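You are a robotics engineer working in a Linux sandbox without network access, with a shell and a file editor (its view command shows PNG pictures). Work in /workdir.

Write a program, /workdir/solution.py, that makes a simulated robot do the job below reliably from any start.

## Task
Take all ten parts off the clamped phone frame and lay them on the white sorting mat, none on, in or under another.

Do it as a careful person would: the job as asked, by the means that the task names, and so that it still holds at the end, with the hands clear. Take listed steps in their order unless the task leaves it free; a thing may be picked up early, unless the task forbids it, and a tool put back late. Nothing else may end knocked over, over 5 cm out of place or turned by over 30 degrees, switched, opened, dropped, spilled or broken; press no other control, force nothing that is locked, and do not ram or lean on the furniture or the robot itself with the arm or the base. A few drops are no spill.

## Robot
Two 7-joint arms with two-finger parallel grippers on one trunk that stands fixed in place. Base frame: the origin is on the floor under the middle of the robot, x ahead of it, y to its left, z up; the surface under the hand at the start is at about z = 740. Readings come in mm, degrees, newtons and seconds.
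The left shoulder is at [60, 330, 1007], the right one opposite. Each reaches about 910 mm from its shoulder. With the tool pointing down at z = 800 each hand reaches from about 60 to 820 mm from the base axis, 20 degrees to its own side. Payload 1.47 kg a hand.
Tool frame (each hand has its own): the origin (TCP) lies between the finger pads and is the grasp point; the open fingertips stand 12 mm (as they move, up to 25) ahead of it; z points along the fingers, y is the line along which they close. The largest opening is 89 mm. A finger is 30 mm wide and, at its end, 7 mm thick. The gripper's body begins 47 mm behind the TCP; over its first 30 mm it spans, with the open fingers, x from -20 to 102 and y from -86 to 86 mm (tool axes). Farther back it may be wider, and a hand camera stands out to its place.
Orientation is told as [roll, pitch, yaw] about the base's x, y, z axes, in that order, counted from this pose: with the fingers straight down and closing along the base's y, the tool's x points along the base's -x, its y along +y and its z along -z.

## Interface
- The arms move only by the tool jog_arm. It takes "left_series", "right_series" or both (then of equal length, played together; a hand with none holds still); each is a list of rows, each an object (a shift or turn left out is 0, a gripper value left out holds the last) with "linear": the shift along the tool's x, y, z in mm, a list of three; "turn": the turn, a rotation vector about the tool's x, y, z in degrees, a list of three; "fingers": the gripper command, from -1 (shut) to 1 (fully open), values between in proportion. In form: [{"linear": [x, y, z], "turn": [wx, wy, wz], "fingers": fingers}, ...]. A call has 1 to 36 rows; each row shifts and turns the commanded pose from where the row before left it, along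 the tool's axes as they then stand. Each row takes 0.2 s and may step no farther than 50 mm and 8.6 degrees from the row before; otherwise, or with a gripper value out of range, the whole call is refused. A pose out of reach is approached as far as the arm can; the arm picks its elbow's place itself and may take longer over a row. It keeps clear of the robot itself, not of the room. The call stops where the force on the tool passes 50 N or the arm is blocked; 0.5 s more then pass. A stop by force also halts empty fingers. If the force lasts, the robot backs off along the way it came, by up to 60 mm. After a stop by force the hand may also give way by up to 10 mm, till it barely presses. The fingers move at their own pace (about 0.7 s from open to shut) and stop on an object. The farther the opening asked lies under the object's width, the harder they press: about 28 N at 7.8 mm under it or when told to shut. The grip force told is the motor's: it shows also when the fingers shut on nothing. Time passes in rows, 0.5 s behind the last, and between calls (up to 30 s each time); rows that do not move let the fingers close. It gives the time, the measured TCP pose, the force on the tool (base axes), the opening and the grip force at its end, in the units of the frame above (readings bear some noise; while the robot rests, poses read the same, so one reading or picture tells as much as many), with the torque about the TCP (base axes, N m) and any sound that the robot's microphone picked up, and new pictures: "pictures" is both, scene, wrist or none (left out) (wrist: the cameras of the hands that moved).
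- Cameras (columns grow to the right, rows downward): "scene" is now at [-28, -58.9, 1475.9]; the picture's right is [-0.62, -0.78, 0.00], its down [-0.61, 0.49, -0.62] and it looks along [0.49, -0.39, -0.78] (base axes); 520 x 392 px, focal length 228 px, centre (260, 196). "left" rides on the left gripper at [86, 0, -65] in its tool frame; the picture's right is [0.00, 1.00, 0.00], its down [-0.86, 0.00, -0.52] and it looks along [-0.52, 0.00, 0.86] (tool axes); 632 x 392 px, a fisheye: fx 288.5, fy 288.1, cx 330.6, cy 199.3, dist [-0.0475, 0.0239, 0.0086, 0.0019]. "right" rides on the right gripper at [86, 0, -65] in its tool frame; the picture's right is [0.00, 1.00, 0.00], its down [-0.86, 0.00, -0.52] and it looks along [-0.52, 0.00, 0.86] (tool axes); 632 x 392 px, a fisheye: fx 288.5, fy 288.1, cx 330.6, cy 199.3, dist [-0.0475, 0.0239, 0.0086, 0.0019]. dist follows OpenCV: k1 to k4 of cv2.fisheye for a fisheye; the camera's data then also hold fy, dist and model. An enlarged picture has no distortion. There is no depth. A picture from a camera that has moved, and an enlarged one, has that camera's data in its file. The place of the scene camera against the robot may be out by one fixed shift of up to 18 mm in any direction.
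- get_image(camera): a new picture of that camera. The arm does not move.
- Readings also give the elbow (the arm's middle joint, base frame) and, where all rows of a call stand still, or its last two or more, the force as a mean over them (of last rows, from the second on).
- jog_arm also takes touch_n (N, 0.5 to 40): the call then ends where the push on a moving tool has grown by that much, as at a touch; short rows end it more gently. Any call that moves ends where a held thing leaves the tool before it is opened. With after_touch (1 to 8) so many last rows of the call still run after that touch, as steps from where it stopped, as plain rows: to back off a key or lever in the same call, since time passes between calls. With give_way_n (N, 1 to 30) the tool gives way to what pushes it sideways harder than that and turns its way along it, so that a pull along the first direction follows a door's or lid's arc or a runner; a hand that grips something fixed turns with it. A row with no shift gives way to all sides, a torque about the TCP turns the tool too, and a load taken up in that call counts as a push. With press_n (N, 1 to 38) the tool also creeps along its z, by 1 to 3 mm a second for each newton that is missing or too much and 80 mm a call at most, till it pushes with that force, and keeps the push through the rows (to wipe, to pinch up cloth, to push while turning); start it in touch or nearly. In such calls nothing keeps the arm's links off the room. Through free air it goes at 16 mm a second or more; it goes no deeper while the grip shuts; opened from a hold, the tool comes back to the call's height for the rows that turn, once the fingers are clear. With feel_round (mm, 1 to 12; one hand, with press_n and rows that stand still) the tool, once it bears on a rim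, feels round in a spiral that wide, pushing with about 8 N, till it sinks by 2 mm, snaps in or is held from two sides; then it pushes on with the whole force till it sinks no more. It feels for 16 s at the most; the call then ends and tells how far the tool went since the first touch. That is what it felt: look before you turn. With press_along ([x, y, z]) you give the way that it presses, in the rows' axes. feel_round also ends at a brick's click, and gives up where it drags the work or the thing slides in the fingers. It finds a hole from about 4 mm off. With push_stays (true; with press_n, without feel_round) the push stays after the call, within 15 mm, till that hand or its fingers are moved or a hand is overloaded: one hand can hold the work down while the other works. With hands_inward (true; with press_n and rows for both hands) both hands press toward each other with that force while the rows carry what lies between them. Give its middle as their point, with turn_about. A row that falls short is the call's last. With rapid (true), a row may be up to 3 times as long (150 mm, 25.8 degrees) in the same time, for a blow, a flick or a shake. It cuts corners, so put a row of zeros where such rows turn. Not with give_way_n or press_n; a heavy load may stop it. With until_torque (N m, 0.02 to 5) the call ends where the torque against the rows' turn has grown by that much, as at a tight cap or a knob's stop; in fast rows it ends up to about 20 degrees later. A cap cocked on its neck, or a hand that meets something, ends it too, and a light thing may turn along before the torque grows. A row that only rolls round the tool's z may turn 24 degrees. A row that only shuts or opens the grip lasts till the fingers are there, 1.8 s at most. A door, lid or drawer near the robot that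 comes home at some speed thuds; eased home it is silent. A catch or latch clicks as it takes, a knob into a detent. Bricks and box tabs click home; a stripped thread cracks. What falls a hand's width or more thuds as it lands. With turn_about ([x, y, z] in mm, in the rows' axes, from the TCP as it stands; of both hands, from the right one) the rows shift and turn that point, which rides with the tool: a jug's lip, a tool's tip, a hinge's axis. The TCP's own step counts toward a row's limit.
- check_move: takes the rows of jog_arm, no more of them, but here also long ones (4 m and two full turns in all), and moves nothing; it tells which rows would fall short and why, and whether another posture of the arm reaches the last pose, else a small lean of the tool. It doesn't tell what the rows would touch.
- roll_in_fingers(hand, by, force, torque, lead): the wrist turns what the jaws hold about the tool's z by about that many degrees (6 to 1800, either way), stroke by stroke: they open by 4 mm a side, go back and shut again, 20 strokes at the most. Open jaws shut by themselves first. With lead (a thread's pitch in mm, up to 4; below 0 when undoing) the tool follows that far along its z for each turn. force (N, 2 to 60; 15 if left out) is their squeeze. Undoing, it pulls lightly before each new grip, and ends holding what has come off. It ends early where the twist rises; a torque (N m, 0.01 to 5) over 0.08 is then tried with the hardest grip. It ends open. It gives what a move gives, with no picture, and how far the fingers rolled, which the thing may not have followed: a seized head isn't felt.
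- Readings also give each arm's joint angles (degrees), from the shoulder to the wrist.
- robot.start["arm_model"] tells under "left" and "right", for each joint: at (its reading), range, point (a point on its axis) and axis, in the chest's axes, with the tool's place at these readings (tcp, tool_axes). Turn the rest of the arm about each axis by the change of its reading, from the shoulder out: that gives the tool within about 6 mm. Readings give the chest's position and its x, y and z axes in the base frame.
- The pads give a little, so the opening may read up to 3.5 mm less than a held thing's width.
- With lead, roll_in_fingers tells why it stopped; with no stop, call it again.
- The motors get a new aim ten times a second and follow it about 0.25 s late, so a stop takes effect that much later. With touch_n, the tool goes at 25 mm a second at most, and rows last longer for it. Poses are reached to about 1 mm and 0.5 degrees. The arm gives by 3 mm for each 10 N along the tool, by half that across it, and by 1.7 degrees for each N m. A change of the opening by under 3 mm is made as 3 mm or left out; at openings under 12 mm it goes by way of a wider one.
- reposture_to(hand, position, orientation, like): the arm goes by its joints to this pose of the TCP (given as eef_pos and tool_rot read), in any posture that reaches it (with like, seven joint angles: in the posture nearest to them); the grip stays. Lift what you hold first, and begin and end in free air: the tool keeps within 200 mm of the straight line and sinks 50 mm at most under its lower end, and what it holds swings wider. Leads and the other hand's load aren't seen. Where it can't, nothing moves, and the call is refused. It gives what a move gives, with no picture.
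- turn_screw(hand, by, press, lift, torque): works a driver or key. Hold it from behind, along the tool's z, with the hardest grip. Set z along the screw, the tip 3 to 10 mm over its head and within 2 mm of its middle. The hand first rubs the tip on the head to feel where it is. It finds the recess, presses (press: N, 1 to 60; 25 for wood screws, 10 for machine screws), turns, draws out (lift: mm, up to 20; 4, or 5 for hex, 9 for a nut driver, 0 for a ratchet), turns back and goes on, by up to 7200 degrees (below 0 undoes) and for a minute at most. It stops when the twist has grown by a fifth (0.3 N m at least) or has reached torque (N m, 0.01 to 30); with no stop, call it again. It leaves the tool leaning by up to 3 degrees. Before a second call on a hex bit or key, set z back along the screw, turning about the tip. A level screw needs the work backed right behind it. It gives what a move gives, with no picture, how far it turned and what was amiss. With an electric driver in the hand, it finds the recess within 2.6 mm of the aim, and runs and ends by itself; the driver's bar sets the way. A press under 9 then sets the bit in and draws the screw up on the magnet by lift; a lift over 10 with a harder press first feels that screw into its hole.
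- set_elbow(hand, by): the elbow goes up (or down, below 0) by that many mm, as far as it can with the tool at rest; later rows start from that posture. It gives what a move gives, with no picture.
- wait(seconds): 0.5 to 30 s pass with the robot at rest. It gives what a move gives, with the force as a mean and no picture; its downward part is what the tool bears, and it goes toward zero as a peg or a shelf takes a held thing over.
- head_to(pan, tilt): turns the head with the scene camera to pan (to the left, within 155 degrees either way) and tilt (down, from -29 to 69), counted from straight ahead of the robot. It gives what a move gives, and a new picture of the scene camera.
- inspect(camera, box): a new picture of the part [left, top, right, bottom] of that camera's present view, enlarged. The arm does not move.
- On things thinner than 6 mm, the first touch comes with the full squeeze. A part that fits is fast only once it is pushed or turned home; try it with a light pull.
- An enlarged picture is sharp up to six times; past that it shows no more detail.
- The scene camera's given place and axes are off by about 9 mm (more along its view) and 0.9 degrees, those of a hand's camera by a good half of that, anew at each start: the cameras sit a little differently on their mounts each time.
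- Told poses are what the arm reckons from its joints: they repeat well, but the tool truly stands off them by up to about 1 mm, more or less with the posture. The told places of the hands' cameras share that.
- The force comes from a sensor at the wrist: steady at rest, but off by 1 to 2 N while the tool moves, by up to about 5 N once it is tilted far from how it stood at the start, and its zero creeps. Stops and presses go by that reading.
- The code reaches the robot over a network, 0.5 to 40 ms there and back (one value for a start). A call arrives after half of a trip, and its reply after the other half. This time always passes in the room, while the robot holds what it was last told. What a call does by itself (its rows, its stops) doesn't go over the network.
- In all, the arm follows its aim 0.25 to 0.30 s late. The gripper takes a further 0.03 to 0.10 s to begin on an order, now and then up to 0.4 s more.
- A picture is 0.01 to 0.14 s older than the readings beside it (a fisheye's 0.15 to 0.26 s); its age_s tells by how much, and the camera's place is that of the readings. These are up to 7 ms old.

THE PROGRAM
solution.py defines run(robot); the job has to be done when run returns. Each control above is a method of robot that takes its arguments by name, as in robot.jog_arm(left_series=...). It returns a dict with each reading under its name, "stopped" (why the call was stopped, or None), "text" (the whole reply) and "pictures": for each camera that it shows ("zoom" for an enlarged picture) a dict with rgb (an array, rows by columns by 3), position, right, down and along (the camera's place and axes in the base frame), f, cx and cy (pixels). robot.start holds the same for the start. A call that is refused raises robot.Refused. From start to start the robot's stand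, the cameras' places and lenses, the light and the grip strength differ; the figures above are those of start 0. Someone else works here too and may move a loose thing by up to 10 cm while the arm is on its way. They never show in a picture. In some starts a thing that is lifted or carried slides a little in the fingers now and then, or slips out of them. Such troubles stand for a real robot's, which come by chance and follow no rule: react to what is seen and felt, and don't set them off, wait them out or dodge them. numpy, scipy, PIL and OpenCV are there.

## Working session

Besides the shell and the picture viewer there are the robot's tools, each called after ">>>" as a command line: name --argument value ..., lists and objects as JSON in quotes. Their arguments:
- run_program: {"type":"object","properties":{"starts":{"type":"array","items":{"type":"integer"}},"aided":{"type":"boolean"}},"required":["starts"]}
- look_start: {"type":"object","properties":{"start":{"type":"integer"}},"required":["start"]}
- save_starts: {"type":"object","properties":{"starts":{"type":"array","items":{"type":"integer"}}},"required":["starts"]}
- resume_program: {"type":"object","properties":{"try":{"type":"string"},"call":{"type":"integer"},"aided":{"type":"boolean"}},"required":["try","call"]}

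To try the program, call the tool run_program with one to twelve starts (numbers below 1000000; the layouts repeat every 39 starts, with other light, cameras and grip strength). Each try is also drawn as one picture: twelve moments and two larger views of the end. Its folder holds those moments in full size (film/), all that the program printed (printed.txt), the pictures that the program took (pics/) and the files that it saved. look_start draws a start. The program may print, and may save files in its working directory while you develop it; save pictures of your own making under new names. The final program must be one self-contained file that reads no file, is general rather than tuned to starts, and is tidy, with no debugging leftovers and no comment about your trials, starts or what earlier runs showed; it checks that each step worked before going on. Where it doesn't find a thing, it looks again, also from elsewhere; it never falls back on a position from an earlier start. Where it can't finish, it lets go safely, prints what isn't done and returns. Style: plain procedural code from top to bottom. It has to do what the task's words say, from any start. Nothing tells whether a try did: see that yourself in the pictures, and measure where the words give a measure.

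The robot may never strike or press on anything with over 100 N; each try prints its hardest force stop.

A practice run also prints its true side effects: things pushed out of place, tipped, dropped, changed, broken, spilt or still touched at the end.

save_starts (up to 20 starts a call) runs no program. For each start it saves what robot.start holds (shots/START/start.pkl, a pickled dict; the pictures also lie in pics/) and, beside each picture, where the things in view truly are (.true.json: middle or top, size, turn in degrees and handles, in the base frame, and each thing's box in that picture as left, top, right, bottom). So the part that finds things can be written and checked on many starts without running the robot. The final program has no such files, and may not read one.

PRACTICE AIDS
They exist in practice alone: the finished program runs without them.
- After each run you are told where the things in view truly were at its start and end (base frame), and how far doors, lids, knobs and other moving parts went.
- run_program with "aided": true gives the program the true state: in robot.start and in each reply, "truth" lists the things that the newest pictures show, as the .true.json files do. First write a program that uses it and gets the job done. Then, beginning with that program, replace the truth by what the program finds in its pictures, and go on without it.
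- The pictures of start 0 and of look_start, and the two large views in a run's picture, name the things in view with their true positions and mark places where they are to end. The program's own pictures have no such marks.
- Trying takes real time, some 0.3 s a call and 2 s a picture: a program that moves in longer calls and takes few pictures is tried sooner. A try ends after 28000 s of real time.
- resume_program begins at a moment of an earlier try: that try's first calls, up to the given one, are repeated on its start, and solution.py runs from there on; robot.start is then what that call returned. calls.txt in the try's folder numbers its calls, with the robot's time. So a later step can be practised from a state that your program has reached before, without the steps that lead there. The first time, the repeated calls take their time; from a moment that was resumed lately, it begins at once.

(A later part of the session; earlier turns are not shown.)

```bash
cd /workdir && cat src/a_geometry.py src/b_shapes.py src/c_motion.py
```

```text
"""Take the ten parts off the clamped phone frame and lay them apart on the white mat."""
from contextlib import suppress
from itertools import product

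import cv2
import numpy as np
from scipy.ndimage import minimum_filter1d
from scipy.optimize import least_squares
from scipy.spatial.transform import Rotation

BENCH_Z = 740.0
UP = np.array([0.0, 0.0, 1.0])
TOOL_DOWN = np.diag([-1.0, 1.0, -1.0])
FULL_OPENING = 88.9
FINGER_THICKNESS = 7.2
TIP_ROUNDING = 2.0
MOST_TRIES = 12


# ---------------------------------------------------------------- poses

def turn(vector):
    """Rotation matrices from rotation vectors in degrees."""
    return Rotation.from_rotvec(np.asarray(vector, float), degrees=True).as_matrix()


def turn_vector(matrix):
    return Rotation.from_matrix(matrix).as_rotvec(degrees=True)


def spin(angle):
    return turn([0.0, 0.0, angle])


def unit(vector):
    return vector / np.maximum(np.linalg.norm(vector, axis=-1, keepdims=True), 1e-9)


def make_pose(axes, origin):
    pose = np.eye(4)
    pose[:3, :3] = axes
    pose[:3, 3] = origin
    return pose


def shifted(pose, shift):
    return make_pose(pose[:3, :3], pose[:3, 3] + shift)


def nudge(change, pivot):
    """The motion that turns about the pivot by change[3:] and shifts by change[:3]."""
    axes = turn(change[3:])
    return make_pose(axes, pivot - axes @ pivot + change[:3])


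def to_world(pose, points):
    return np.asarray(points, float) @ pose[:3, :3].T + pose[:3, 3]


def to_local(pose, points):
    return (np.asarray(points, float) - pose[:3, 3]) @ pose[:3, :3]


def heading(vector):
    return np.degrees(np.arctan2(vector[1], vector[0]))


def wrap(angle):
    return (angle + 180.0) % 360.0 - 180.0


# ---------------------------------------------------------------- what the things look like

def block(x0, x1, y0, y1, z0, z1, corner=0.0):
    """An upright prism with rounded corners; with no height it is a printed mark."""
    angles = np.radians(np.add.outer([0, 90, 180, 270], np.linspace(0, 90, 4)))
    hubs = np.array([[x1, y1], [x0, y1], [x0, y0], [x1, y0]]) - corner * np.array([[1, 1], [-1, 1], [-1, -1], [1, -1]])
    outline = (hubs[:, None] + corner * np.stack([np.cos(angles), np.sin(angles)], -1)).reshape(-1, 2)
    outline = outline[np.linalg.norm(outline - np.roll(outline, -1, 0), axis=1) > 1e-3]
    sides = unit(np.roll(outline, -1, 0) - outline) @ [[0, -1, 0], [1, 0, 0]]
    top, bottom = (np.c_[outline, np.full(len(outline), z)] for z in (z1, z0))
    return {"top": top, "bottom": bottom, "solid": z1 > z0, "corner": corner,
            "box": np.array([[x0, y0, z0], [x1, y1, z1]], float), "normals": np.vstack([UP, -UP, sides]),
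            "offsets": np.r_[z1, -z0, np.sum(sides * top, axis=1)]}


def disc(x, y, radius, z0, z1):
    return block(x - radius, x + radius, y - radius, y + radius, z0, z1, radius)


def edge_samples(blocks, spacing):
    """Points on the edges of the blocks, and the edges' directions there."""
    points, directions = [], []
    for piece in blocks:
        top, bottom = piece["top"], piece["bottom"]
        edges = list(zip(top, np.roll(top, -1, 0)))
        if piece["solid"]:
            edges += zip(bottom, np.roll(bottom, -1, 0))
            edges += zip(bottom, top) if not piece["corner"] else []
        travelled = 0.0
        for a, b in edges:
            length = np.linalg.norm(b - a)
            count = int((travelled + length) / spacing + 0.5) - int(travelled / spacing + 0.5)
            travelled += length
            points += [a + (b - a) * (k + 0.5) / count for k in range(count)]
            directions += [(b - a) / length] * count
    return np.array(points), np.array(directions)


def make_thing(name, blocks, spacing, pose):
    points, directions = edge_samples(blocks, spacing)
    corners = np.vstack([piece[level] for piece in blocks if piece["solid"] or len(blocks) == 1
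                         for level in ("top", "bottom")])
    return {"name": name, "blocks": blocks, "points": points, "directions": directions, "pose": pose,
            "corners": corners, "box": np.array([corners.min(0), corners.max(0)])}


def outline_of(thing):
    return to_world(thing["pose"], thing["corners"])


def middle_of(thing):
    return to_world(thing["pose"], thing["box"].mean(0))


# Each part, from the top down: its seat in the frame (along, across, underside above the bench) and its blocks.
PARTS = {
    "loudspeaker": ((-62, 16, 25.8), [block(-8.5, 8.5, -14, 14, 0, 4.8), block(-5.8, 5.8, -10.2, 10.2, 5.1, 5.1)]),
    "ribbon connector": ((-11, -7, 25.8), [
        block(-55.5, -44.5, -5.5, 5.5, 0, 3), block(44.5, 55.5, -5.5, 5.5, 0, 3), block(-44.5, 44.5, -5, 5, 2, 2.7)]),
    "antenna cover": ((36, 17, 25.8), [
        block(-16, 16, -13, 13, 0, 4), block(-13.9, -12, -7.8, 8.9, 4.1, 4.1), block(-12, 2.2, 7, 8.9, 4.1, 4.1),
        block(2.2, 4.1, -0.9, 8.9, 4.1, 4.1), block(4.1, 12.9, -0.9, 1, 4.1, 4.1)]),
    "battery": ((-17, 0, 21.6), [
        block(-28, 28, -31, 31, 0, 5), block(22.4, 27.5, -29.7, 29.7, 5.4, 5.4),
        block(-23.8, 2.9, -26.2, -14.1, 5.6, 5.6)]),
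    "main board": ((36, 0, 22.8), [
        block(-17, 17, -30, 30, 0, 1.2), block(-16.5, 16.5, -28.5, -13.8, 1.2, 3),
        block(-16.5, 16.5, 3, 28.8, 1.2, 3), block(-2.5, 8.5, -12.5, -1.5, 1.2, 3)]),
    "charging board": ((-62, 7, 22.8), [
        block(-9, 9, -23, 23, 0, 1.2), block(-8.6, 8.6, -6, 22, 1.2, 3), block(-4.5, 6.5, -19.5, -8.5, 1.2, 3)]),
    "vibration motor": ((-62, -27, 21.6), [disc(0, 0, 5, 0, 4.2), disc(0, 0, 4, 4.3, 4.3)]),
    "large camera": ((67, 22, 21.6), [
        block(-6.5, 6.5, -6.5, 6.5, 0, 6), disc(0, 0, 5.4, 6, 7.7), disc(0, 0, 2.6, 8, 8)]),
    "small camera": ((67, -21, 21.6), [
        block(-4.5, 4.5, -4.5, 4.5, 0, 4.5), disc(0, 0, 3.7, 4.5, 6.1), disc(0, 0, 1.9, 6.4, 6.4)]),
    "earpiece": ((67, 0, 21.6), [block(-4.5, 4.5, -6.5, 6.5, 0, 4.5), block(-3.2, 3.2, -4.8, 4.8, 4.7, 4.7)]),
}
# The clamp's base, the frame's floor and its four rims, the clamp's jaws and their screws.
FRAME = [block(-108, 108, -54, 54, 6, 16, 6), block(-79, 79, -39, 39, 16, 21.6, 8),
         block(-76, 76, 37, 39, 21.6, 24), block(-76, 76, -39, -37, 21.6, 24),
         block(77, 79, -36, 36, 21.6, 24), block(-79, -77, -36, 36, 21.6, 24),
         block(80.3, 91.4, -23, 23, 16, 23), block(-91.4, -80.3, -23, 23, 16, 23),
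         disc(97, 0, 4, 16, 20.2), disc(-97, 0, 4, 16, 20.2)]
BOARD = [block(-135, 135, -85, 85, 0, 6, 10)]
BENCH = [block(-1500, 1500, -1500, 1500, -20, 0)]
MAT = [block(-135, 135, -130, 130, 0, 0, 10)]


def bracket_blocks():
    """The low brackets at the corners of the seats in the frame's floor."""
    blocks = []
    for (x, y, z), pieces in PARTS.values():
        half = pieces[0]["box"][1, :2]
        arm = np.clip(0.3 * half.min(), 2.5, 8.0)
        for way in ([1, 1], [1, -1], [-1, 1], [-1, -1]) if z < 24 else ():
            for inward in ([arm, -0.5], [-0.5, arm]):
                low, high = np.sort([x, y] + np.array([half - inward, half + 1.3]) * way, axis=0)
                blocks.append(block(low[0], high[0], low[1], high[1], 21.6, z + 1.1))
    return blocks


def finger_blocks(opening):
    """The two fingers and their knuckles, in the tool's frame."""
    tip = tip_length(opening)
    return [block(-15, 15, *sorted([way * opening / 2, way * (opening / 2 + thickness)]), -50, tip - back)
            for way in (-1, 1) for thickness, back in ((7.2, 0), (15, 15), (45, 30))]


# ---------------------------------------------------------------- moving the arm

def read_tool(reading, hand="right"):
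    axes = Rotation.from_euler("xyz", reading[hand + "_tool_rot"], degrees=True).as_matrix()
    return make_pose(axes @ TOOL_DOWN, reading[hand + "_eef_pos"])


def tip_length(opening):
    """How far the fingertips stand ahead of the TCP; they swing on 55 mm links."""
    return np.sqrt(55.0 ** 2 - (opening / 2 - 9.0) ** 2) - 29.7


def finger_command(opening):
    return -1.0 if opening <= 0 else float(min((opening + 0.3) / (FULL_OPENING / 2) - 1, 1.0))


def tool_axes(yaw, lean):
    """Tool axes from a yaw and a lean, which is a level rotation vector."""
    return turn(lean) @ spin(yaw) @ TOOL_DOWN


def yaw_and_lean(axes):
    pointing = axes[:, 2]
    lean = unit(np.cross(-UP, pointing)) * np.degrees(np.arccos(np.clip(-pointing[2], -1, 1)))
    return heading((turn(-lean) @ axes @ TOOL_DOWN)[:, 0]), lean


def outward(job, point):
    """The level direction from the right shoulder to a point."""
    return unit((np.asarray(point, float) - job["shoulder"]) * [1, 1, 0])


def arm_strain(job, axes, origins):
    """0 where the right arm holds these tool poses at ease, rising to 1 at its limits."""
    pointing = axes[:, 2]
    hub = np.atleast_2d(origins) - 247.0 * pointing - job["shoulder"]
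    offset = unit(hub - np.outer(hub @ pointing, pointing))
    wrist = hub - 76.0 * offset
    span = np.linalg.norm(wrist, axis=1)
    along = unit(wrist)
    rise = unit(UP - along[:, 2:] * along)
    near = np.clip((span ** 2 + 297.7 ** 2 - 351.2 ** 2) / (2 * span), -297.7, 297.7)
    elbow = along * near[:, None] + rise * np.sqrt(297.7 ** 2 - near ** 2)[:, None]
    forearm = unit(wrist - elbow)
    bend = np.degrees(np.arctan2(np.sum(forearm * offset, axis=1), forearm @ pointing)) + 12.7
    roll = np.degrees(np.arccos(np.clip(offset @ axes[:, 0], -1, 1)))
    return np.maximum.reduce([(span - 615.0) / 26.0, (230.0 - span) / 60.0, (40.0 - bend) / 22.0,
                              (roll - 105.0) / 35.0, np.zeros(len(span))])


def note_reply(job, reply):
    job["reading"] = reply
    job["tool"] = read_tool(reply)
    job["opening"] = reply["right_width"]


def path_to(job, goal, step, level=False):
    """Poses from the commanded one to the goal, turning the way that the wrist has room for.

    With level, the lean turns along with the hand, so that what it holds stays level.
    """
    start = job["command"]
    yaw, lean = yaw_and_lean(start[:3, :3])
    goal_yaw, goal_lean = yaw_and_lean(goal[:3, :3])
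    swing = wrap(heading(outward(job, goal[:3, 3])) - heading(outward(job, start[:3, 3])))
    wrist = job["reading"]["right_joint angles"][6] + swing
    change = wrap(goal_yaw - yaw)
    if abs(change) > 25:
        change = min((change - 360, change, change + 360), key=lambda way: abs(wrist - way))
    shift, tilt = goal[:3, 3] - start[:3, 3], spin(-change * level) @ goal_lean - lean
    count = int(max(np.linalg.norm(shift) / step, np.hypot(change, np.linalg.norm(tilt)) / 7.0)) + 1
    return [make_pose(tool_axes(yaw + change * s, spin(change * level * s) @ (lean + tilt * s)), start[:3, 3] + shift * s)
            for s in np.arange(1, count + 1) / count]


def follow(job, path, opening=None, **options):
    """Jog the right hand through the poses; tells why it stopped early, or None."""
    for first in range(0, len(path), 36):
        poses, rows = [job["command"]], []
        for goal in path[first:first + 36]:
            linear = np.round(to_local(poses[-1], goal[:3, 3]), 1)
            angles = np.round(turn_vector(poses[-1][:3, :3].T @ goal[:3, :3]), 1)
            rows.append({"linear": linear.tolist(), "turn": angles.tolist()})
            poses.append(poses[-1] @ make_pose(turn(angles), linear))
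        if opening is not None:
            rows[0]["fingers"] = finger_command(opening)
        reply = job["robot"].jog_arm(right_series=rows, **options)
        note_reply(job, reply)
        stopped = reply["stopped"] or ("out of reach" if "out of reach" in reply["text"] else None)
        miss = job["tool"][:3, 3] - poses[-1][:3, 3]
        twist = turn_vector(job["tool"][:3, :3] @ poses[-1][:3, :3].T)
        if stopped or np.linalg.norm(miss) > 6 or np.linalg.norm(twist) > 3:
            job["command"] = job["tool"]
        elif np.linalg.norm(reply["right_force"]) > 2:
            job["command"] = poses[-1]
        else:
            job["command"] = make_pose(turn(0.3 * twist) @ poses[-1][:3, :3], poses[-1][:3, 3] + 0.3 * miss)
        if stopped:
            return stopped
    return None


def move(job, goal, step=40.0, level=False, **options):
    return follow(job, path_to(job, goal, step, level), **options)


def set_opening(job, opening):
    note_reply(job, job["robot"].jog_arm(right_series=[{"fingers": finger_command(opening)}]))


def backed(tool, distance):
    return shifted(tool, -distance * tool[:3, 2])


def above_things(job, tool):
    """The pose drawn back along the fingers till it clears everything on the bench."""
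    return backed(tool, max(job["bench"]["pose"][2, 3] + 80 - tool[2, 3], 0) / -tool[2, 2])


def unwind_shoulder(job):
    """Swap to the arm's mirrored posture, in which the first joint is half a turn farther from its stop."""
    reading = job["reading"]
    like = wrap(np.multiply(reading["right_joint angles"], [1, -1, 1, 1, 1, 1, 1]) + [180, 0, 180, 0, 0, 0, 0])
    with suppress(job["robot"].Refused):
        note_reply(job, job["robot"].reposture_to(hand="right", position=reading["right_eef_pos"],
                                                  orientation=reading["right_tool_rot"], like=like.tolist()))
        job["command"] = job["tool"]


def travel(job, goal, opening):
    """Take the empty hand to the goal through free air, and let it come to rest in an easy posture."""
    clear = above_things(job, job["command"])
    if clear[2, 3] > job["command"][2, 3] + 3:
        move(job, clear, 12)
    move(job, goal, opening=opening)
    if abs(job["reading"]["right_joint angles"][0]) > 135 and job["tool"][2, 3] > BENCH_Z + 150:
        unwind_shoulder(job)
    if job["reading"]["right_elbow"][2] < job["shoulder"][2] + 20:
        note_reply(job, job["robot"].set_elbow(hand="right", by=200))
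    note_reply(job, job["robot"].wait(seconds=0.6))


def settle(job, goal, tolerance):
    """Go to the goal, and take out what the readings show of a sideways miss."""
    stopped = move(job, goal, 10, touch_n=6)
    for _ in range(4):
        miss = to_local(job["tool"], goal[:3, 3])
        if stopped or abs(miss[1]) < tolerance and abs(miss[0]) < 0.8:
            break
        stopped = move(job, shifted(job["command"], 0.8 * job["tool"][:3, :3] @ miss))
    return stopped


def swing_left_arm_aside(job):
    """Turn the left arm about its shoulder, out of the right arm's way."""
    tool = read_tool(job["reading"], "left")
    shoulder = job["shoulder"] * [1, -1, 1]
    angle = 25 - heading(tool[:3, 3] - shoulder)
    if angle > 1:
        count = int(angle / 4) + 1
        stride = np.linalg.inv(tool) @ nudge([0, 0, 0, 0, 0, angle / count], shoulder) @ tool
        row = {"linear": stride[:3, 3].tolist(), "turn": turn_vector(stride[:3, :3]).tolist()}
        job["robot"].jog_arm(left_series=[row] * count)
```

```bash
cd /workdir && cat src/d_vision.py src/e_plan.py
```

```text
# ---------------------------------------------------------------- fitting shapes to pictures

def make_view(picture):
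    axes = np.column_stack([picture["right"], picture["down"], picture["along"]])
    shades = cv2.GaussianBlur(np.log(picture["rgb"].astype(np.float32) + 30), (0, 0), 0.8)
    return {"camera": make_pose(axes, picture["position"]), "shades": shades, "hand": [],
            "focal": np.array([picture["f"], picture.get("fy", picture["f"])]),
            "centre": np.array([picture["cx"], picture["cy"]]), "fisheye": picture.get("dist")}


def project(view, mount, points):
    """Pixels of points; mount is how the camera truly sits against its told place."""
    seen = to_local(view["camera"] @ mount, points)
    if view["fisheye"] is None:
        return view["centre"] + view["focal"] * seen[..., :2] / np.maximum(seen[..., 2:], 1.0)
    angle = np.arccos(unit(seen)[..., 2:])
    bent = angle * np.polyval([*view["fisheye"][::-1], 1.0], angle ** 2)
    return view["centre"] + view["focal"] * unit(seen[..., :2]) * bent


def sample(image, pixels):
    flat = pixels.reshape(-1, 2).astype(np.float32)
    grid = np.resize(flat, (len(flat) // 1024 + 1, 1024, 2))
    values = cv2.remap(image, grid, None, cv2.INTER_LINEAR, borderMode=cv2.BORDER_REPLICATE)
    return values.reshape(grid.shape[0] * 1024, -1)[:len(flat)].reshape(*pixels.shape[:-1], values[0, 0].size)


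def in_picture(view, pixels):
    return np.all((pixels > 3) & (pixels < np.array(view["shades"].shape[1::-1]) - 4), axis=-1)


def crossing(piece, starts, rays, shrink=0.0):
    """Where along each ray it enters and leaves a block."""
    rate = rays @ piece["normals"].T + 1e-9
    share = (piece["offsets"] - shrink - starts @ piece["normals"].T) / rate
    return np.where(rate < 0, share, -np.inf).max(-1), np.where(rate > 0, share, np.inf).min(-1)


def hidden(things, eye, points):
    """Which points have one of the things between them and the eye."""
    covered = np.zeros(len(points), bool)
    for thing in things:
        starts = to_local(thing["pose"], points)
        for piece in thing["blocks"]:
            if piece["solid"]:
                enter, leave = crossing(piece, starts, to_local(thing["pose"], eye) - starts, 0.05)
                covered |= enter.clip(0) < leave.clip(None, 1)
    return covered


def find_edges(view, mount, points, directions, reach):
    """For each point, the way across its edge, the likeliest edge pixel that way, and its weight."""
    pixels = project(view, mount, points)
    along = unit(project(view, mount, points + directions) - pixels)
    across = along[:, ::-1] * [1, -1]
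    steps = np.arange(-reach - 2, reach + 2.5)
    line = pixels[:, None] + steps[:, None] * across[:, None]
    profile = sum(sample(view["shades"], line + side * along[:, None]) for side in (-1.5, 0, 1.5)) / 3
    slope = np.linalg.norm(profile[:, 2:] - profile[:, :-2], axis=2)
    before, middle, after = slope[:, :-2], slope[:, 1:-1], slope[:, 2:]
    offset = steps[2:-2] + np.clip(0.5 * (after - before) / np.maximum(2 * middle - before - after, 1e-6), -0.5, 0.5)
    merit = (middle >= before) * (middle > after) * np.exp(-(offset / reach) ** 2) / (1 + (0.15 / (middle + 1e-6)) ** 2)
    best = np.arange(len(points)), merit.argmax(1)
    return across, pixels + offset[best][:, None] * across, merit[best]


def fit_edges(views, mount, group, others, freedom, reaches, mount_freedom=(0,) * 6):
    """Move a group of things as one, and the camera on its mount, till their edges lie on those in the views.

    The freedoms are the likely errors of shift and turn; reaches are the pixels searched, round by round.
    Gives the group's motion, the mount, and the share of the edges that the views bear out.
    """
    spread = np.r_[freedom, mount_freedom].astype(float)
    free = np.flatnonzero(spread)
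    pivot = middle_of(group[0])
    points = np.vstack([to_world(thing["pose"], thing["points"]) for thing in group])
    directions = np.vstack([thing["directions"] @ thing["pose"][:3, :3].T for thing in group])
    seen = [in_picture(view, project(view, mount, points))
            & ~hidden([*group, *others, *view["hand"]], (view["camera"] @ mount)[:3, 3], points) for view in views]

    def state(change):
        return nudge(change[:6], pivot), nudge(change[6:], np.zeros(3)) @ mount

    def misses(change):
        motion, eye = state(change)
        return np.concatenate([np.sum((project(view, eye, to_world(motion, points[keep])) - edge) * across, axis=1)
                               for view, keep, (across, edge, _) in zip(views, seen, found)])

    change = np.zeros(12)
    for reach in reaches:
        motion, eye = state(change)
        found = [find_edges(view, eye, to_world(motion, points[keep]), directions[keep] @ motion[:3, :3].T, reach)
                 for view, keep in zip(views, seen)]
        merit = np.concatenate([weight for _, _, weight in found])
        miss = misses(change)
        slopes = np.column_stack([(misses(change + 0.1 * np.eye(12)[k]) - miss) / 0.1 for k in free])
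        step = np.zeros(len(free))
        for width in (1.0, 0.6, 0.4, 0.4):
            weights = merit / (1 + ((miss + slopes @ step) / (width * reach)) ** 2) ** 2 / reach ** 2
            step = -np.linalg.solve(slopes.T * weights @ slopes + np.diag(spread[free] ** -2),
                                    slopes.T @ (weights * miss) + change[free] / spread[free] ** 2)
        change[free] += step
    return *state(change), np.sum(merit * np.exp(-(misses(change) / 1.5) ** 2)) / max(len(merit), 20)


def level_grid(centre, radius, step):
    """Points of a level square round the centre; columns run along x, rows along y."""
    ticks = np.arange(-int(radius / step), int(radius / step) + 1) * step
    return np.asarray(centre, float) + np.stack([*np.meshgrid(ticks, ticks), np.zeros((len(ticks),) * 2)], -1)


def find_sheet(view, mount, sheet, tint, centre, radius):
    """The patch on the bench that stands out in a tint and is most like the sheet: its pose and the likeness."""
    step, size = 4.0, np.ptp(sheet["box"], axis=0)[:2]
    grid = level_grid(centre, radius, step)
    pixels = project(view, mount, grid)
    shown = in_picture(view, pixels)
    strength = sample(view["shades"], pixels) @ tint
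    best = None, 0.0
    low, high = np.percentile(strength[shown], [40, 99.9]) if shown.any() else (0, 0)
    for level in high - (high - low) * np.linspace(0.05, 1, 50) ** 2:
        patches = cv2.morphologyEx(((strength > level) & shown).astype(np.uint8), cv2.MORPH_OPEN, np.ones((3, 3)))
        for contour in cv2.findContours(patches, cv2.RETR_EXTERNAL, cv2.CHAIN_APPROX_SIMPLE)[0]:
            middle, sides, angle = cv2.minAreaRect(contour)
            ratios = np.sort(sides)[::-1] * step / size + 1e-6
            likeness = cv2.contourArea(contour) / max(np.prod(sides), 1) * np.prod(np.minimum(ratios, 1 / ratios))
            if likeness > best[1]:
                best = make_pose(spin(angle + 90 * (sides[1] > sides[0])), grid[0, 0] + step * np.r_[middle, 0]), likeness
    return best


def edge_field(view, mount, grid):
    """How strongly, and which way, the view's edges run when it is laid on a level plane."""
    pixels = project(view, mount, grid)
    down, right = np.gradient(sample(view["shades"], pixels), axis=(0, 1))
    xx, yy, xy = (np.sum(product, axis=2) for product in (right * right, down * down, right * down))
    faint = 0.04 * max(grid[0, 1, 0] - grid[0, 0, 0], 0.7)
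    field = np.dstack([xx - yy, 2 * xy]) * (in_picture(view, pixels) / (xx + yy + faint ** 2))[..., None]
    return cv2.GaussianBlur(field.astype(np.float32), (0, 0), 0.8)


def match_from_above(field, grid, group, pivot, lowest):
    """Places on the grid, best first, where the group's upper edges match the field: score, place and turn of the pivot."""
    step = grid[0, 1, 0] - grid[0, 0, 0]
    points = np.vstack([to_world(thing["pose"], thing["points"]) for thing in group])
    directions = np.vstack([thing["directions"] @ thing["pose"][:3, :3].T for thing in group])
    upper = (points[:, 2] > lowest) & (np.abs(directions[:, 2]) < 0.5) & ~hidden(group, pivot + 1e4 * UP, points)
    offsets = (points[upper] - pivot) * [1, 1, 0] / step
    size = int(np.linalg.norm(offsets, axis=1).max()) + 1
    field = np.pad(field, ((size, size), (size, size), (0, 0)))
    best, yaws = np.zeros((2, *grid.shape[:2]), np.float32)
    for yaw in range(0, 360, 3 if size > 20 else 10):
        columns, rows = (offsets @ spin(yaw).T + size).round().astype(int).T[:2]
        doubled = 2 * np.radians(heading(directions[upper].T) + yaw + 90)
        template = np.zeros((2 * size + 1, 2 * size + 1, 2), np.float32)
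        template[rows, columns] = np.c_[np.cos(doubled), np.sin(doubled)]
        score = cv2.matchTemplate(field, template, cv2.TM_CCORR) / len(offsets)
        yaws[score > best] = yaw
        best = np.maximum(best, score)
    peaks = np.argwhere((best > 0.02) & (best == cv2.dilate(best, np.ones((15, 15)))))
    return sorted(((best[k], grid[k], yaws[k]) for k in map(tuple, peaks)), key=lambda peak: -peak[0])[:4]


# ---------------------------------------------------------------- planning a grip and a spot on the mat

HAND_CORNERS = np.array([[x, y, -47.0] for x, y in ((102, 45), (102, -45), (-20, 86), (-20, -86), (30, 86), (30, -86))])
AWAY = np.r_[np.arange(0.25, 14, 0.5), np.arange(15, 45, 2.0)]
SLACKS = {0.6: 0.0, 1.2: 1.6, 2.0: 2.4, 3.0: 2.8}


def other_parts(job, part):
    return [other for other in job["parts"] if other is not part and other["place"] != "lost"]


def surroundings(job, part):
    return [job["bench"], job["board"], job["frame"], job["brackets"], *other_parts(job, part)]


def lies_on(upper, lower):
    """Whether one part overlaps another from above, by more than a millimetre."""
    for part, other, way in ((upper, lower, -UP), (lower, upper, UP)):
        inner = to_world(part["pose"], part["points"] - np.sign(part["points"] - part["box"].mean(0)))
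        if hidden([other], middle_of(other) + 1e4 * way, inner + 1.5 * way).any():
            return True
    return False


def fingertips(opening):
    reach = opening / 2 + FINGER_THICKNESS
    return np.array([[x, y, tip_length(opening)] for x in (-15, 0, 15) for y in (-reach, reach)])


def depth_map(things, frame, xs, ys):
    """How far along the frame's z the first surface lies, for rows of y and columns of x."""
    depth = np.full((len(ys), len(xs)), 99.0)
    grid = np.stack([*np.meshgrid(xs, ys), 0 * depth], -1)
    for thing in things:
        pose = np.linalg.inv(frame) @ thing["pose"]
        for piece in (piece for piece in thing["blocks"] if piece["solid"]):
            corners = to_world(pose, np.vstack([piece["top"], piece["bottom"]]))
            low, high = corners.min(0), corners.max(0)
            window = np.ix_((ys > low[1]) & (ys < high[1]), (xs > low[0]) & (xs < high[0]))
            if depth[window].size:
                enter, leave = crossing(piece, to_local(pose, grid[window]), pose[2, :3])
                depth[window] = np.minimum(depth[window], np.where(enter < leave, enter, 99.0))
    return depth


def height_map(things, grid):
    top = make_pose(np.diag([1.0, 1.0, -1.0]), (BENCH_Z + 80) * UP)
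    return (top[2, 3] - depth_map(things, top, grid[0, :, 0], grid[:, 0, 1])).astype(np.float32)


def hull_points(part):
    """Points on the part's solid blocks, counted from its middle."""
    points = []
    for piece in (piece for piece in part["blocks"] if piece["solid"]):
        middle = piece["box"].mean(0)
        low, high = middle + (piece["box"] - middle) * [[0.72 if piece["corner"] else 1] * 2 + [1]]
        points += product(*(np.linspace(a, b, int((b - a) / 7) + 2) for a, b in zip(low, high)))
    return np.array(points) - part["box"].mean(0)


def resting_heights(hull, axes, middles, heights, grid):
    """How high the middles lie when the part, so turned, is let down on what is there."""
    offsets = hull.astype(np.float32) @ axes.transpose(0, 2, 1).astype(np.float32)
    cells = ((middles[:, None, :2] + offsets[..., :2] - grid[0, 0, :2]) / (grid[0, 1, 0] - grid[0, 0, 0])).round()
    return (sample(heights, cells)[..., 0] - offsets[..., 2]).max(1)


def free_depth(depth, start, end):
    """How deep the tips can go at each x, where the fingers sweep from start to end off the part's two sides."""
    into_round = np.maximum(start - AWAY, AWAY - end).clip(-TIP_ROUNDING, 0) + TIP_ROUNDING
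    recess = TIP_ROUNDING - np.sqrt(TIP_ROUNDING ** 2 - into_round ** 2)
    recess = np.where(AWAY > end, 15 + 0.8 * (AWAY - end - 7).clip(0), np.where(AWAY < start, 99, recess))
    return minimum_filter1d((depth + np.tile(recess, 2)[:, None]).min(0), 61)


def side_faces(part, axis, way):
    """Points round the faces that a pad may press on one side of the part; film is left out."""
    faces = []
    for piece in part["blocks"]:
        box = piece["box"].copy()
        if np.ptp(box[:, 2]) > 1 and abs(box[way, axis] - part["box"][way, axis]) < 0.6:
            box[:, :2] += np.array([[1], [-1]]) * piece["corner"] * (0.3 if axis == 2 else 1.0)
            box[:, axis] = piece["box"][way, axis]
            ticks = [np.linspace(low, high, int(2 * (high - low)) + 1) for low, high in box.T]
            grid = np.stack(np.meshgrid(*ticks), -1).reshape(-1, 3)
            faces.append(grid[np.isclose(grid[:, None], box).any(1).sum(1) > 1])
    return np.vstack(faces)


def resting_pose(part):
    """The part's pose, turned level about its middle."""
    axes = part["pose"][:3, :3]
    upper = axes[:, np.abs(axes[2]).argmax()]
    tilt = unit(np.cross(upper * np.sign(upper[2]), UP)) * np.degrees(np.arccos(min(abs(upper[2]), 1)))
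    return nudge(np.r_[0, 0, 0, tilt], middle_of(part)) @ part["pose"]


def best_grip(part, things, axes, faces, lean):
    """The best place for fingers held in these axes: the tool's pose, its slack and merit, or None.

    The rounded tips ride over a low side; leaning fingers bite it better, with their corners.
    """
    frame = make_pose(axes, middle_of(part))
    sides = sorted((to_local(frame, face) for face in faces), key=lambda side: side[:, 1].mean())
    near, far = sides[0][:, 1].min(), sides[1][:, 1].max()
    span = np.abs(np.vstack(sides)[:, 0]).max()
    xs = np.arange(-span - 31, span + 31, 0.5)
    depth = depth_map(things, frame, xs, np.r_[near - AWAY, far + AWAY])
    between = [np.abs(side[:, 0] - xs[:, None]) < 15 for side in sides]
    shoulder = np.max([np.where(inside, side[:, 2], 99).min(1) for inside, side in zip(between, sides)], axis=0)
    underside = outline_of(part)[:, 2].min() - frame[2, 3]
    best = None
    for slack, bonus in SLACKS.items():
        limit = free_depth(depth, 0, FINGER_THICKNESS + 2 * slack)
        bears = (free_depth(depth, slack, FINGER_THICKNESS + slack) < limit + 0.4) & (limit < shoulder + 5.5)
        tip = np.where(bears, limit, np.minimum(limit - 0.5, shoulder + 5))
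        pressed = [inside & (side[:, 2] < tip[:, None] - TIP_ROUNDING) for inside, side in zip(between, sides)]
        offsets = [np.linalg.norm((side @ axes.T)[:, :2] - (side[:, 1:2] * axes[:2, 1]), axis=1) for side in sides]
        lever = np.max([np.where(touch, offset, 99).min(1) for touch, offset in zip(pressed, offsets)], axis=0)
        patch = np.min([touch.sum(1) for touch in pressed], axis=0) / 2
        hang = underside - (xs * axes[2, 0] - 15 * abs(axes[2, 0]) + tip * axes[2, 2])
        overlap = tip - shoulder
        bite = overlap + 0.04 * min(abs(lean), 20) - 0.4
        merit = (bonus + np.interp(bite, [2.1, 2.5, 3, 4.5], [-5, -1, 1, 1.8]) + 0.1 * np.minimum(patch, 10)
                 - 0.4 * np.sqrt((lever - np.min(offsets[0])).clip(0)) - 0.4 * (hang - 1).clip(0) - 0.01 * np.abs(xs))
        merit = minimum_filter1d(np.where((bite > 2.1) & (np.abs(xs) < span + 15), merit, -99), 7)
        k = merit.argmax()
        if merit[k] > (best["merit"] if best else -99) and far - near + 2 * slack < FULL_OPENING - 2:
            origin = to_world(frame, [xs[k], (near + far) / 2, tip[k] - tip_length(far - near)])
            best = {"tool": make_pose(axes, origin), "width": far - near, "slack": slack, "bears": bears[k],
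                    "overlap": overlap[k], "merit": merit[k]}
    return best


def hand_cost(job, axes, origins):
    """What it costs to hold the hand there: infinite out of reach, or where its body would come too low."""
    strain = arm_strain(job, axes, origins)
    lowest = np.atleast_2d(origins)[:, 2] + (HAND_CORNERS @ axes[2]).min()
    return np.where((strain < 1) & (lowest > job["bench"]["pose"][2, 3] + 36), 2 * strain ** 2, np.inf)


def possible_grips(job, part):
    """Grips on the part as it lies, the best for each closing line, lean and camera side."""
    things = surroundings(job, part)
    grips = {}
    for twist in (0, 30, 60) if part["blocks"][0]["corner"] else (0,):
        turned = dict(part, pose=part["pose"] @ make_pose(spin(twist), 0))
        own = turned["pose"][:3, :3]
        upright = np.abs(own[2]).argmax()
        down = -own[:, upright] * np.sign(own[2, upright])
        for axis in (axis for axis in range(3) if axis != upright and np.ptp(part["box"][:, axis]) < 80):
            faces = [to_world(turned["pose"], side_faces(part, axis, way)) for way in (0, 1)]
            square = np.column_stack([np.cross(own[:, axis], down), own[:, axis], down])
            for lean, roll in product((0, 8, -8, 15, -15, 22, -22, 30, -30, 40, -40), (0, 2.5, -2.5, 4.5, -4.5)):
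                axes = square @ turn([roll, 0, 0]) @ turn([0, lean, 0])
                rough = middle_of(part) - 24 * axes[:, 2] + 6 * UP
                flips = [flip for flip in (0, 180) if np.isfinite(hand_cost(job, axes @ spin(flip), rough)[0])]
                grip = best_grip(turned, things, axes, faces, lean) if flips else None
                for flip in flips if grip else ():
                    tool = grip["tool"] @ make_pose(spin(flip), 0)
                    kind = twist, axis, lean
                    merit = (grip["merit"] - hand_cost(job, tool[:3, :3], tool[:3, 3])[0] - 0.02 * abs(lean)
                             - 0.1 * abs(roll) - 1.5 * part["failed"].count(kind))
                    if merit > grips.get((kind, flip), {"merit": -99})["merit"]:
                        grips[kind, flip] = dict(grip, kind=kind, merit=merit, hold=np.linalg.inv(part["pose"]) @ tool)
    return sorted(grips.values(), key=lambda grip: -grip["merit"])


def room_on_mat(job, part):
    """A map of the mat, a pixel to the millimetre, of the distances to the other parts and to the mat's border."""
    half = job["mat"]["box"][1, :2]
    free = np.ones((2 * half[::-1]).astype(int), np.uint8)
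    for other in other_parts(job, part):
        corners = to_local(job["mat"]["pose"], outline_of(other))[:, :2] + half
        cv2.fillConvexPoly(free, cv2.convexHull(corners.round().astype(np.int32)), 0)
    x, y = np.meshgrid(*(length - np.abs(np.arange(2 * length) - length) for length in half))
    return np.dstack([cv2.distanceTransform(free, cv2.DIST_L2, 5).clip(0, 99), np.minimum(x, y) - 1]).astype(np.float32)


def best_spot(job, part, grip, room):
    """Where to lay the part so held: its pose on the mat and the cost, which is infinite without room."""
    mat, middle, level = job["mat"], middle_of(part), resting_pose(part)
    spots = to_world(mat["pose"], level_grid([0, 0, 0], 120, 8).reshape(-1, 3))
    square = heading(mat["pose"][:, 0]) - heading(level[:, np.abs(level[2, :3]).argmin()])
    shape = np.vstack([part["corners"], part["points"][::8]])
    tips = to_world(grip["hold"], fingertips(grip["width"] + 8))
    distance = np.linalg.norm(spots - job["frame"]["pose"][:3, 3], axis=1)
    outwards = np.cross(outward(job, mat["pose"][:3, 3]), UP)
    best = None, np.inf
    for yaw, tilt in product(range(0, 360, 45), (0, 8, 16, 24)):
        pose = shifted(nudge(np.r_[0, 0, 0, tilt * outwards], middle) @ nudge([0, 0, 0, 0, 0, square + yaw], middle)
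                       @ level, -middle)
        body, fingers, tool = to_world(pose, shape), to_world(pose, tips), pose @ grip["hold"]
        places = spots - min(body[:, 2].min(), fingers[:, 2].min()) * UP
        cost = hand_cost(job, tool[:3, :3], places + tool[:3, 3] + 8 * UP)
        if np.isinf(cost).all():
            continue
        (gap, border), (finger_gap, _) = (
            sample(room, to_local(mat["pose"], spots[:, None] + points)[..., :2] + mat["box"][1, :2]).min(1).T
            for points in (body, fingers))
        fall = places[0, 2] - spots[0, 2] - np.abs(level[2, :3]) @ np.ptp(part["box"], axis=0) / 2
        cost += (0.3 * fall + 0.04 * tilt + 0.3 * (yaw % 90 > 0) + 0.08 * (24 - gap).clip(0)
                 + 0.08 * (24 - border).clip(0) + 0.05 * (12 - finger_gap).clip(0) - 0.003 * distance)
        cost[(gap < 9) | (border < 10) | (finger_gap < 5)] = np.inf
        if cost.min() < best[1]:
            best = shifted(pose, places[cost.argmin()]), cost.min()
    return best


def plan_transfer(job, part):
    """The best grip together with its spot on the mat, or None."""
    room = room_on_mat(job, part)
    best = None
    for grip in possible_grips(job, part)[:20]:
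        if best is None or grip["merit"] + 1.3 > best["merit"]:
            spot, cost = best_spot(job, part, grip, room)
            if grip["merit"] - cost > (best["merit"] if best else -99):
                best = dict(grip, spot=spot, merit=grip["merit"] - cost)
    return best


def plan_slide(job, part):
    """Where to put the shut fingertips on a hemmed-in part and which way to slide it, or None."""
    middle, hull = middle_of(part), hull_points(part)
    grid = level_grid(middle, 100, 1.0)
    heights = height_map(surroundings(job, part), grid)
    crowding = cv2.GaussianBlur((heights - outline_of(part)[:, 2].min()).clip(0), (0, 0), 12)
    top = np.r_[middle[:2], outline_of(part)[:, 2].max()]
    best = None, np.inf
    for yaw, flip in product(range(0, 360, 15), (0, 180)):
        way = spin(yaw)[:, 0]
        path = middle + np.outer(np.arange(4, 26, 2), way)
        rise = resting_heights(hull, np.tile(part["pose"][:3, :3], (len(path), 1, 1)), path, heights, grid).max() - middle[2]
        axes = tool_axes(yaw + flip, 22 * np.cross(UP, way))
        tool = make_pose(axes, top - axes @ [13 * np.sign(way @ axes[:, 0]), 0, tip_length(0)])
        cost = (3 * max(rise, 0.5) + sample(crowding, (path[-1:] - grid[0, 0])[:, :2])[0, 0]
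                + hand_cost(job, axes, [tool[:3, 3], tool[:3, 3] + 24 * way]).max() + 2 * part["failed"].count(yaw // 45))
        if cost < best[1]:
            best = {"tool": tool, "shift": 24 * way, "kind": yaw // 45}, cost
    return best[0]
```

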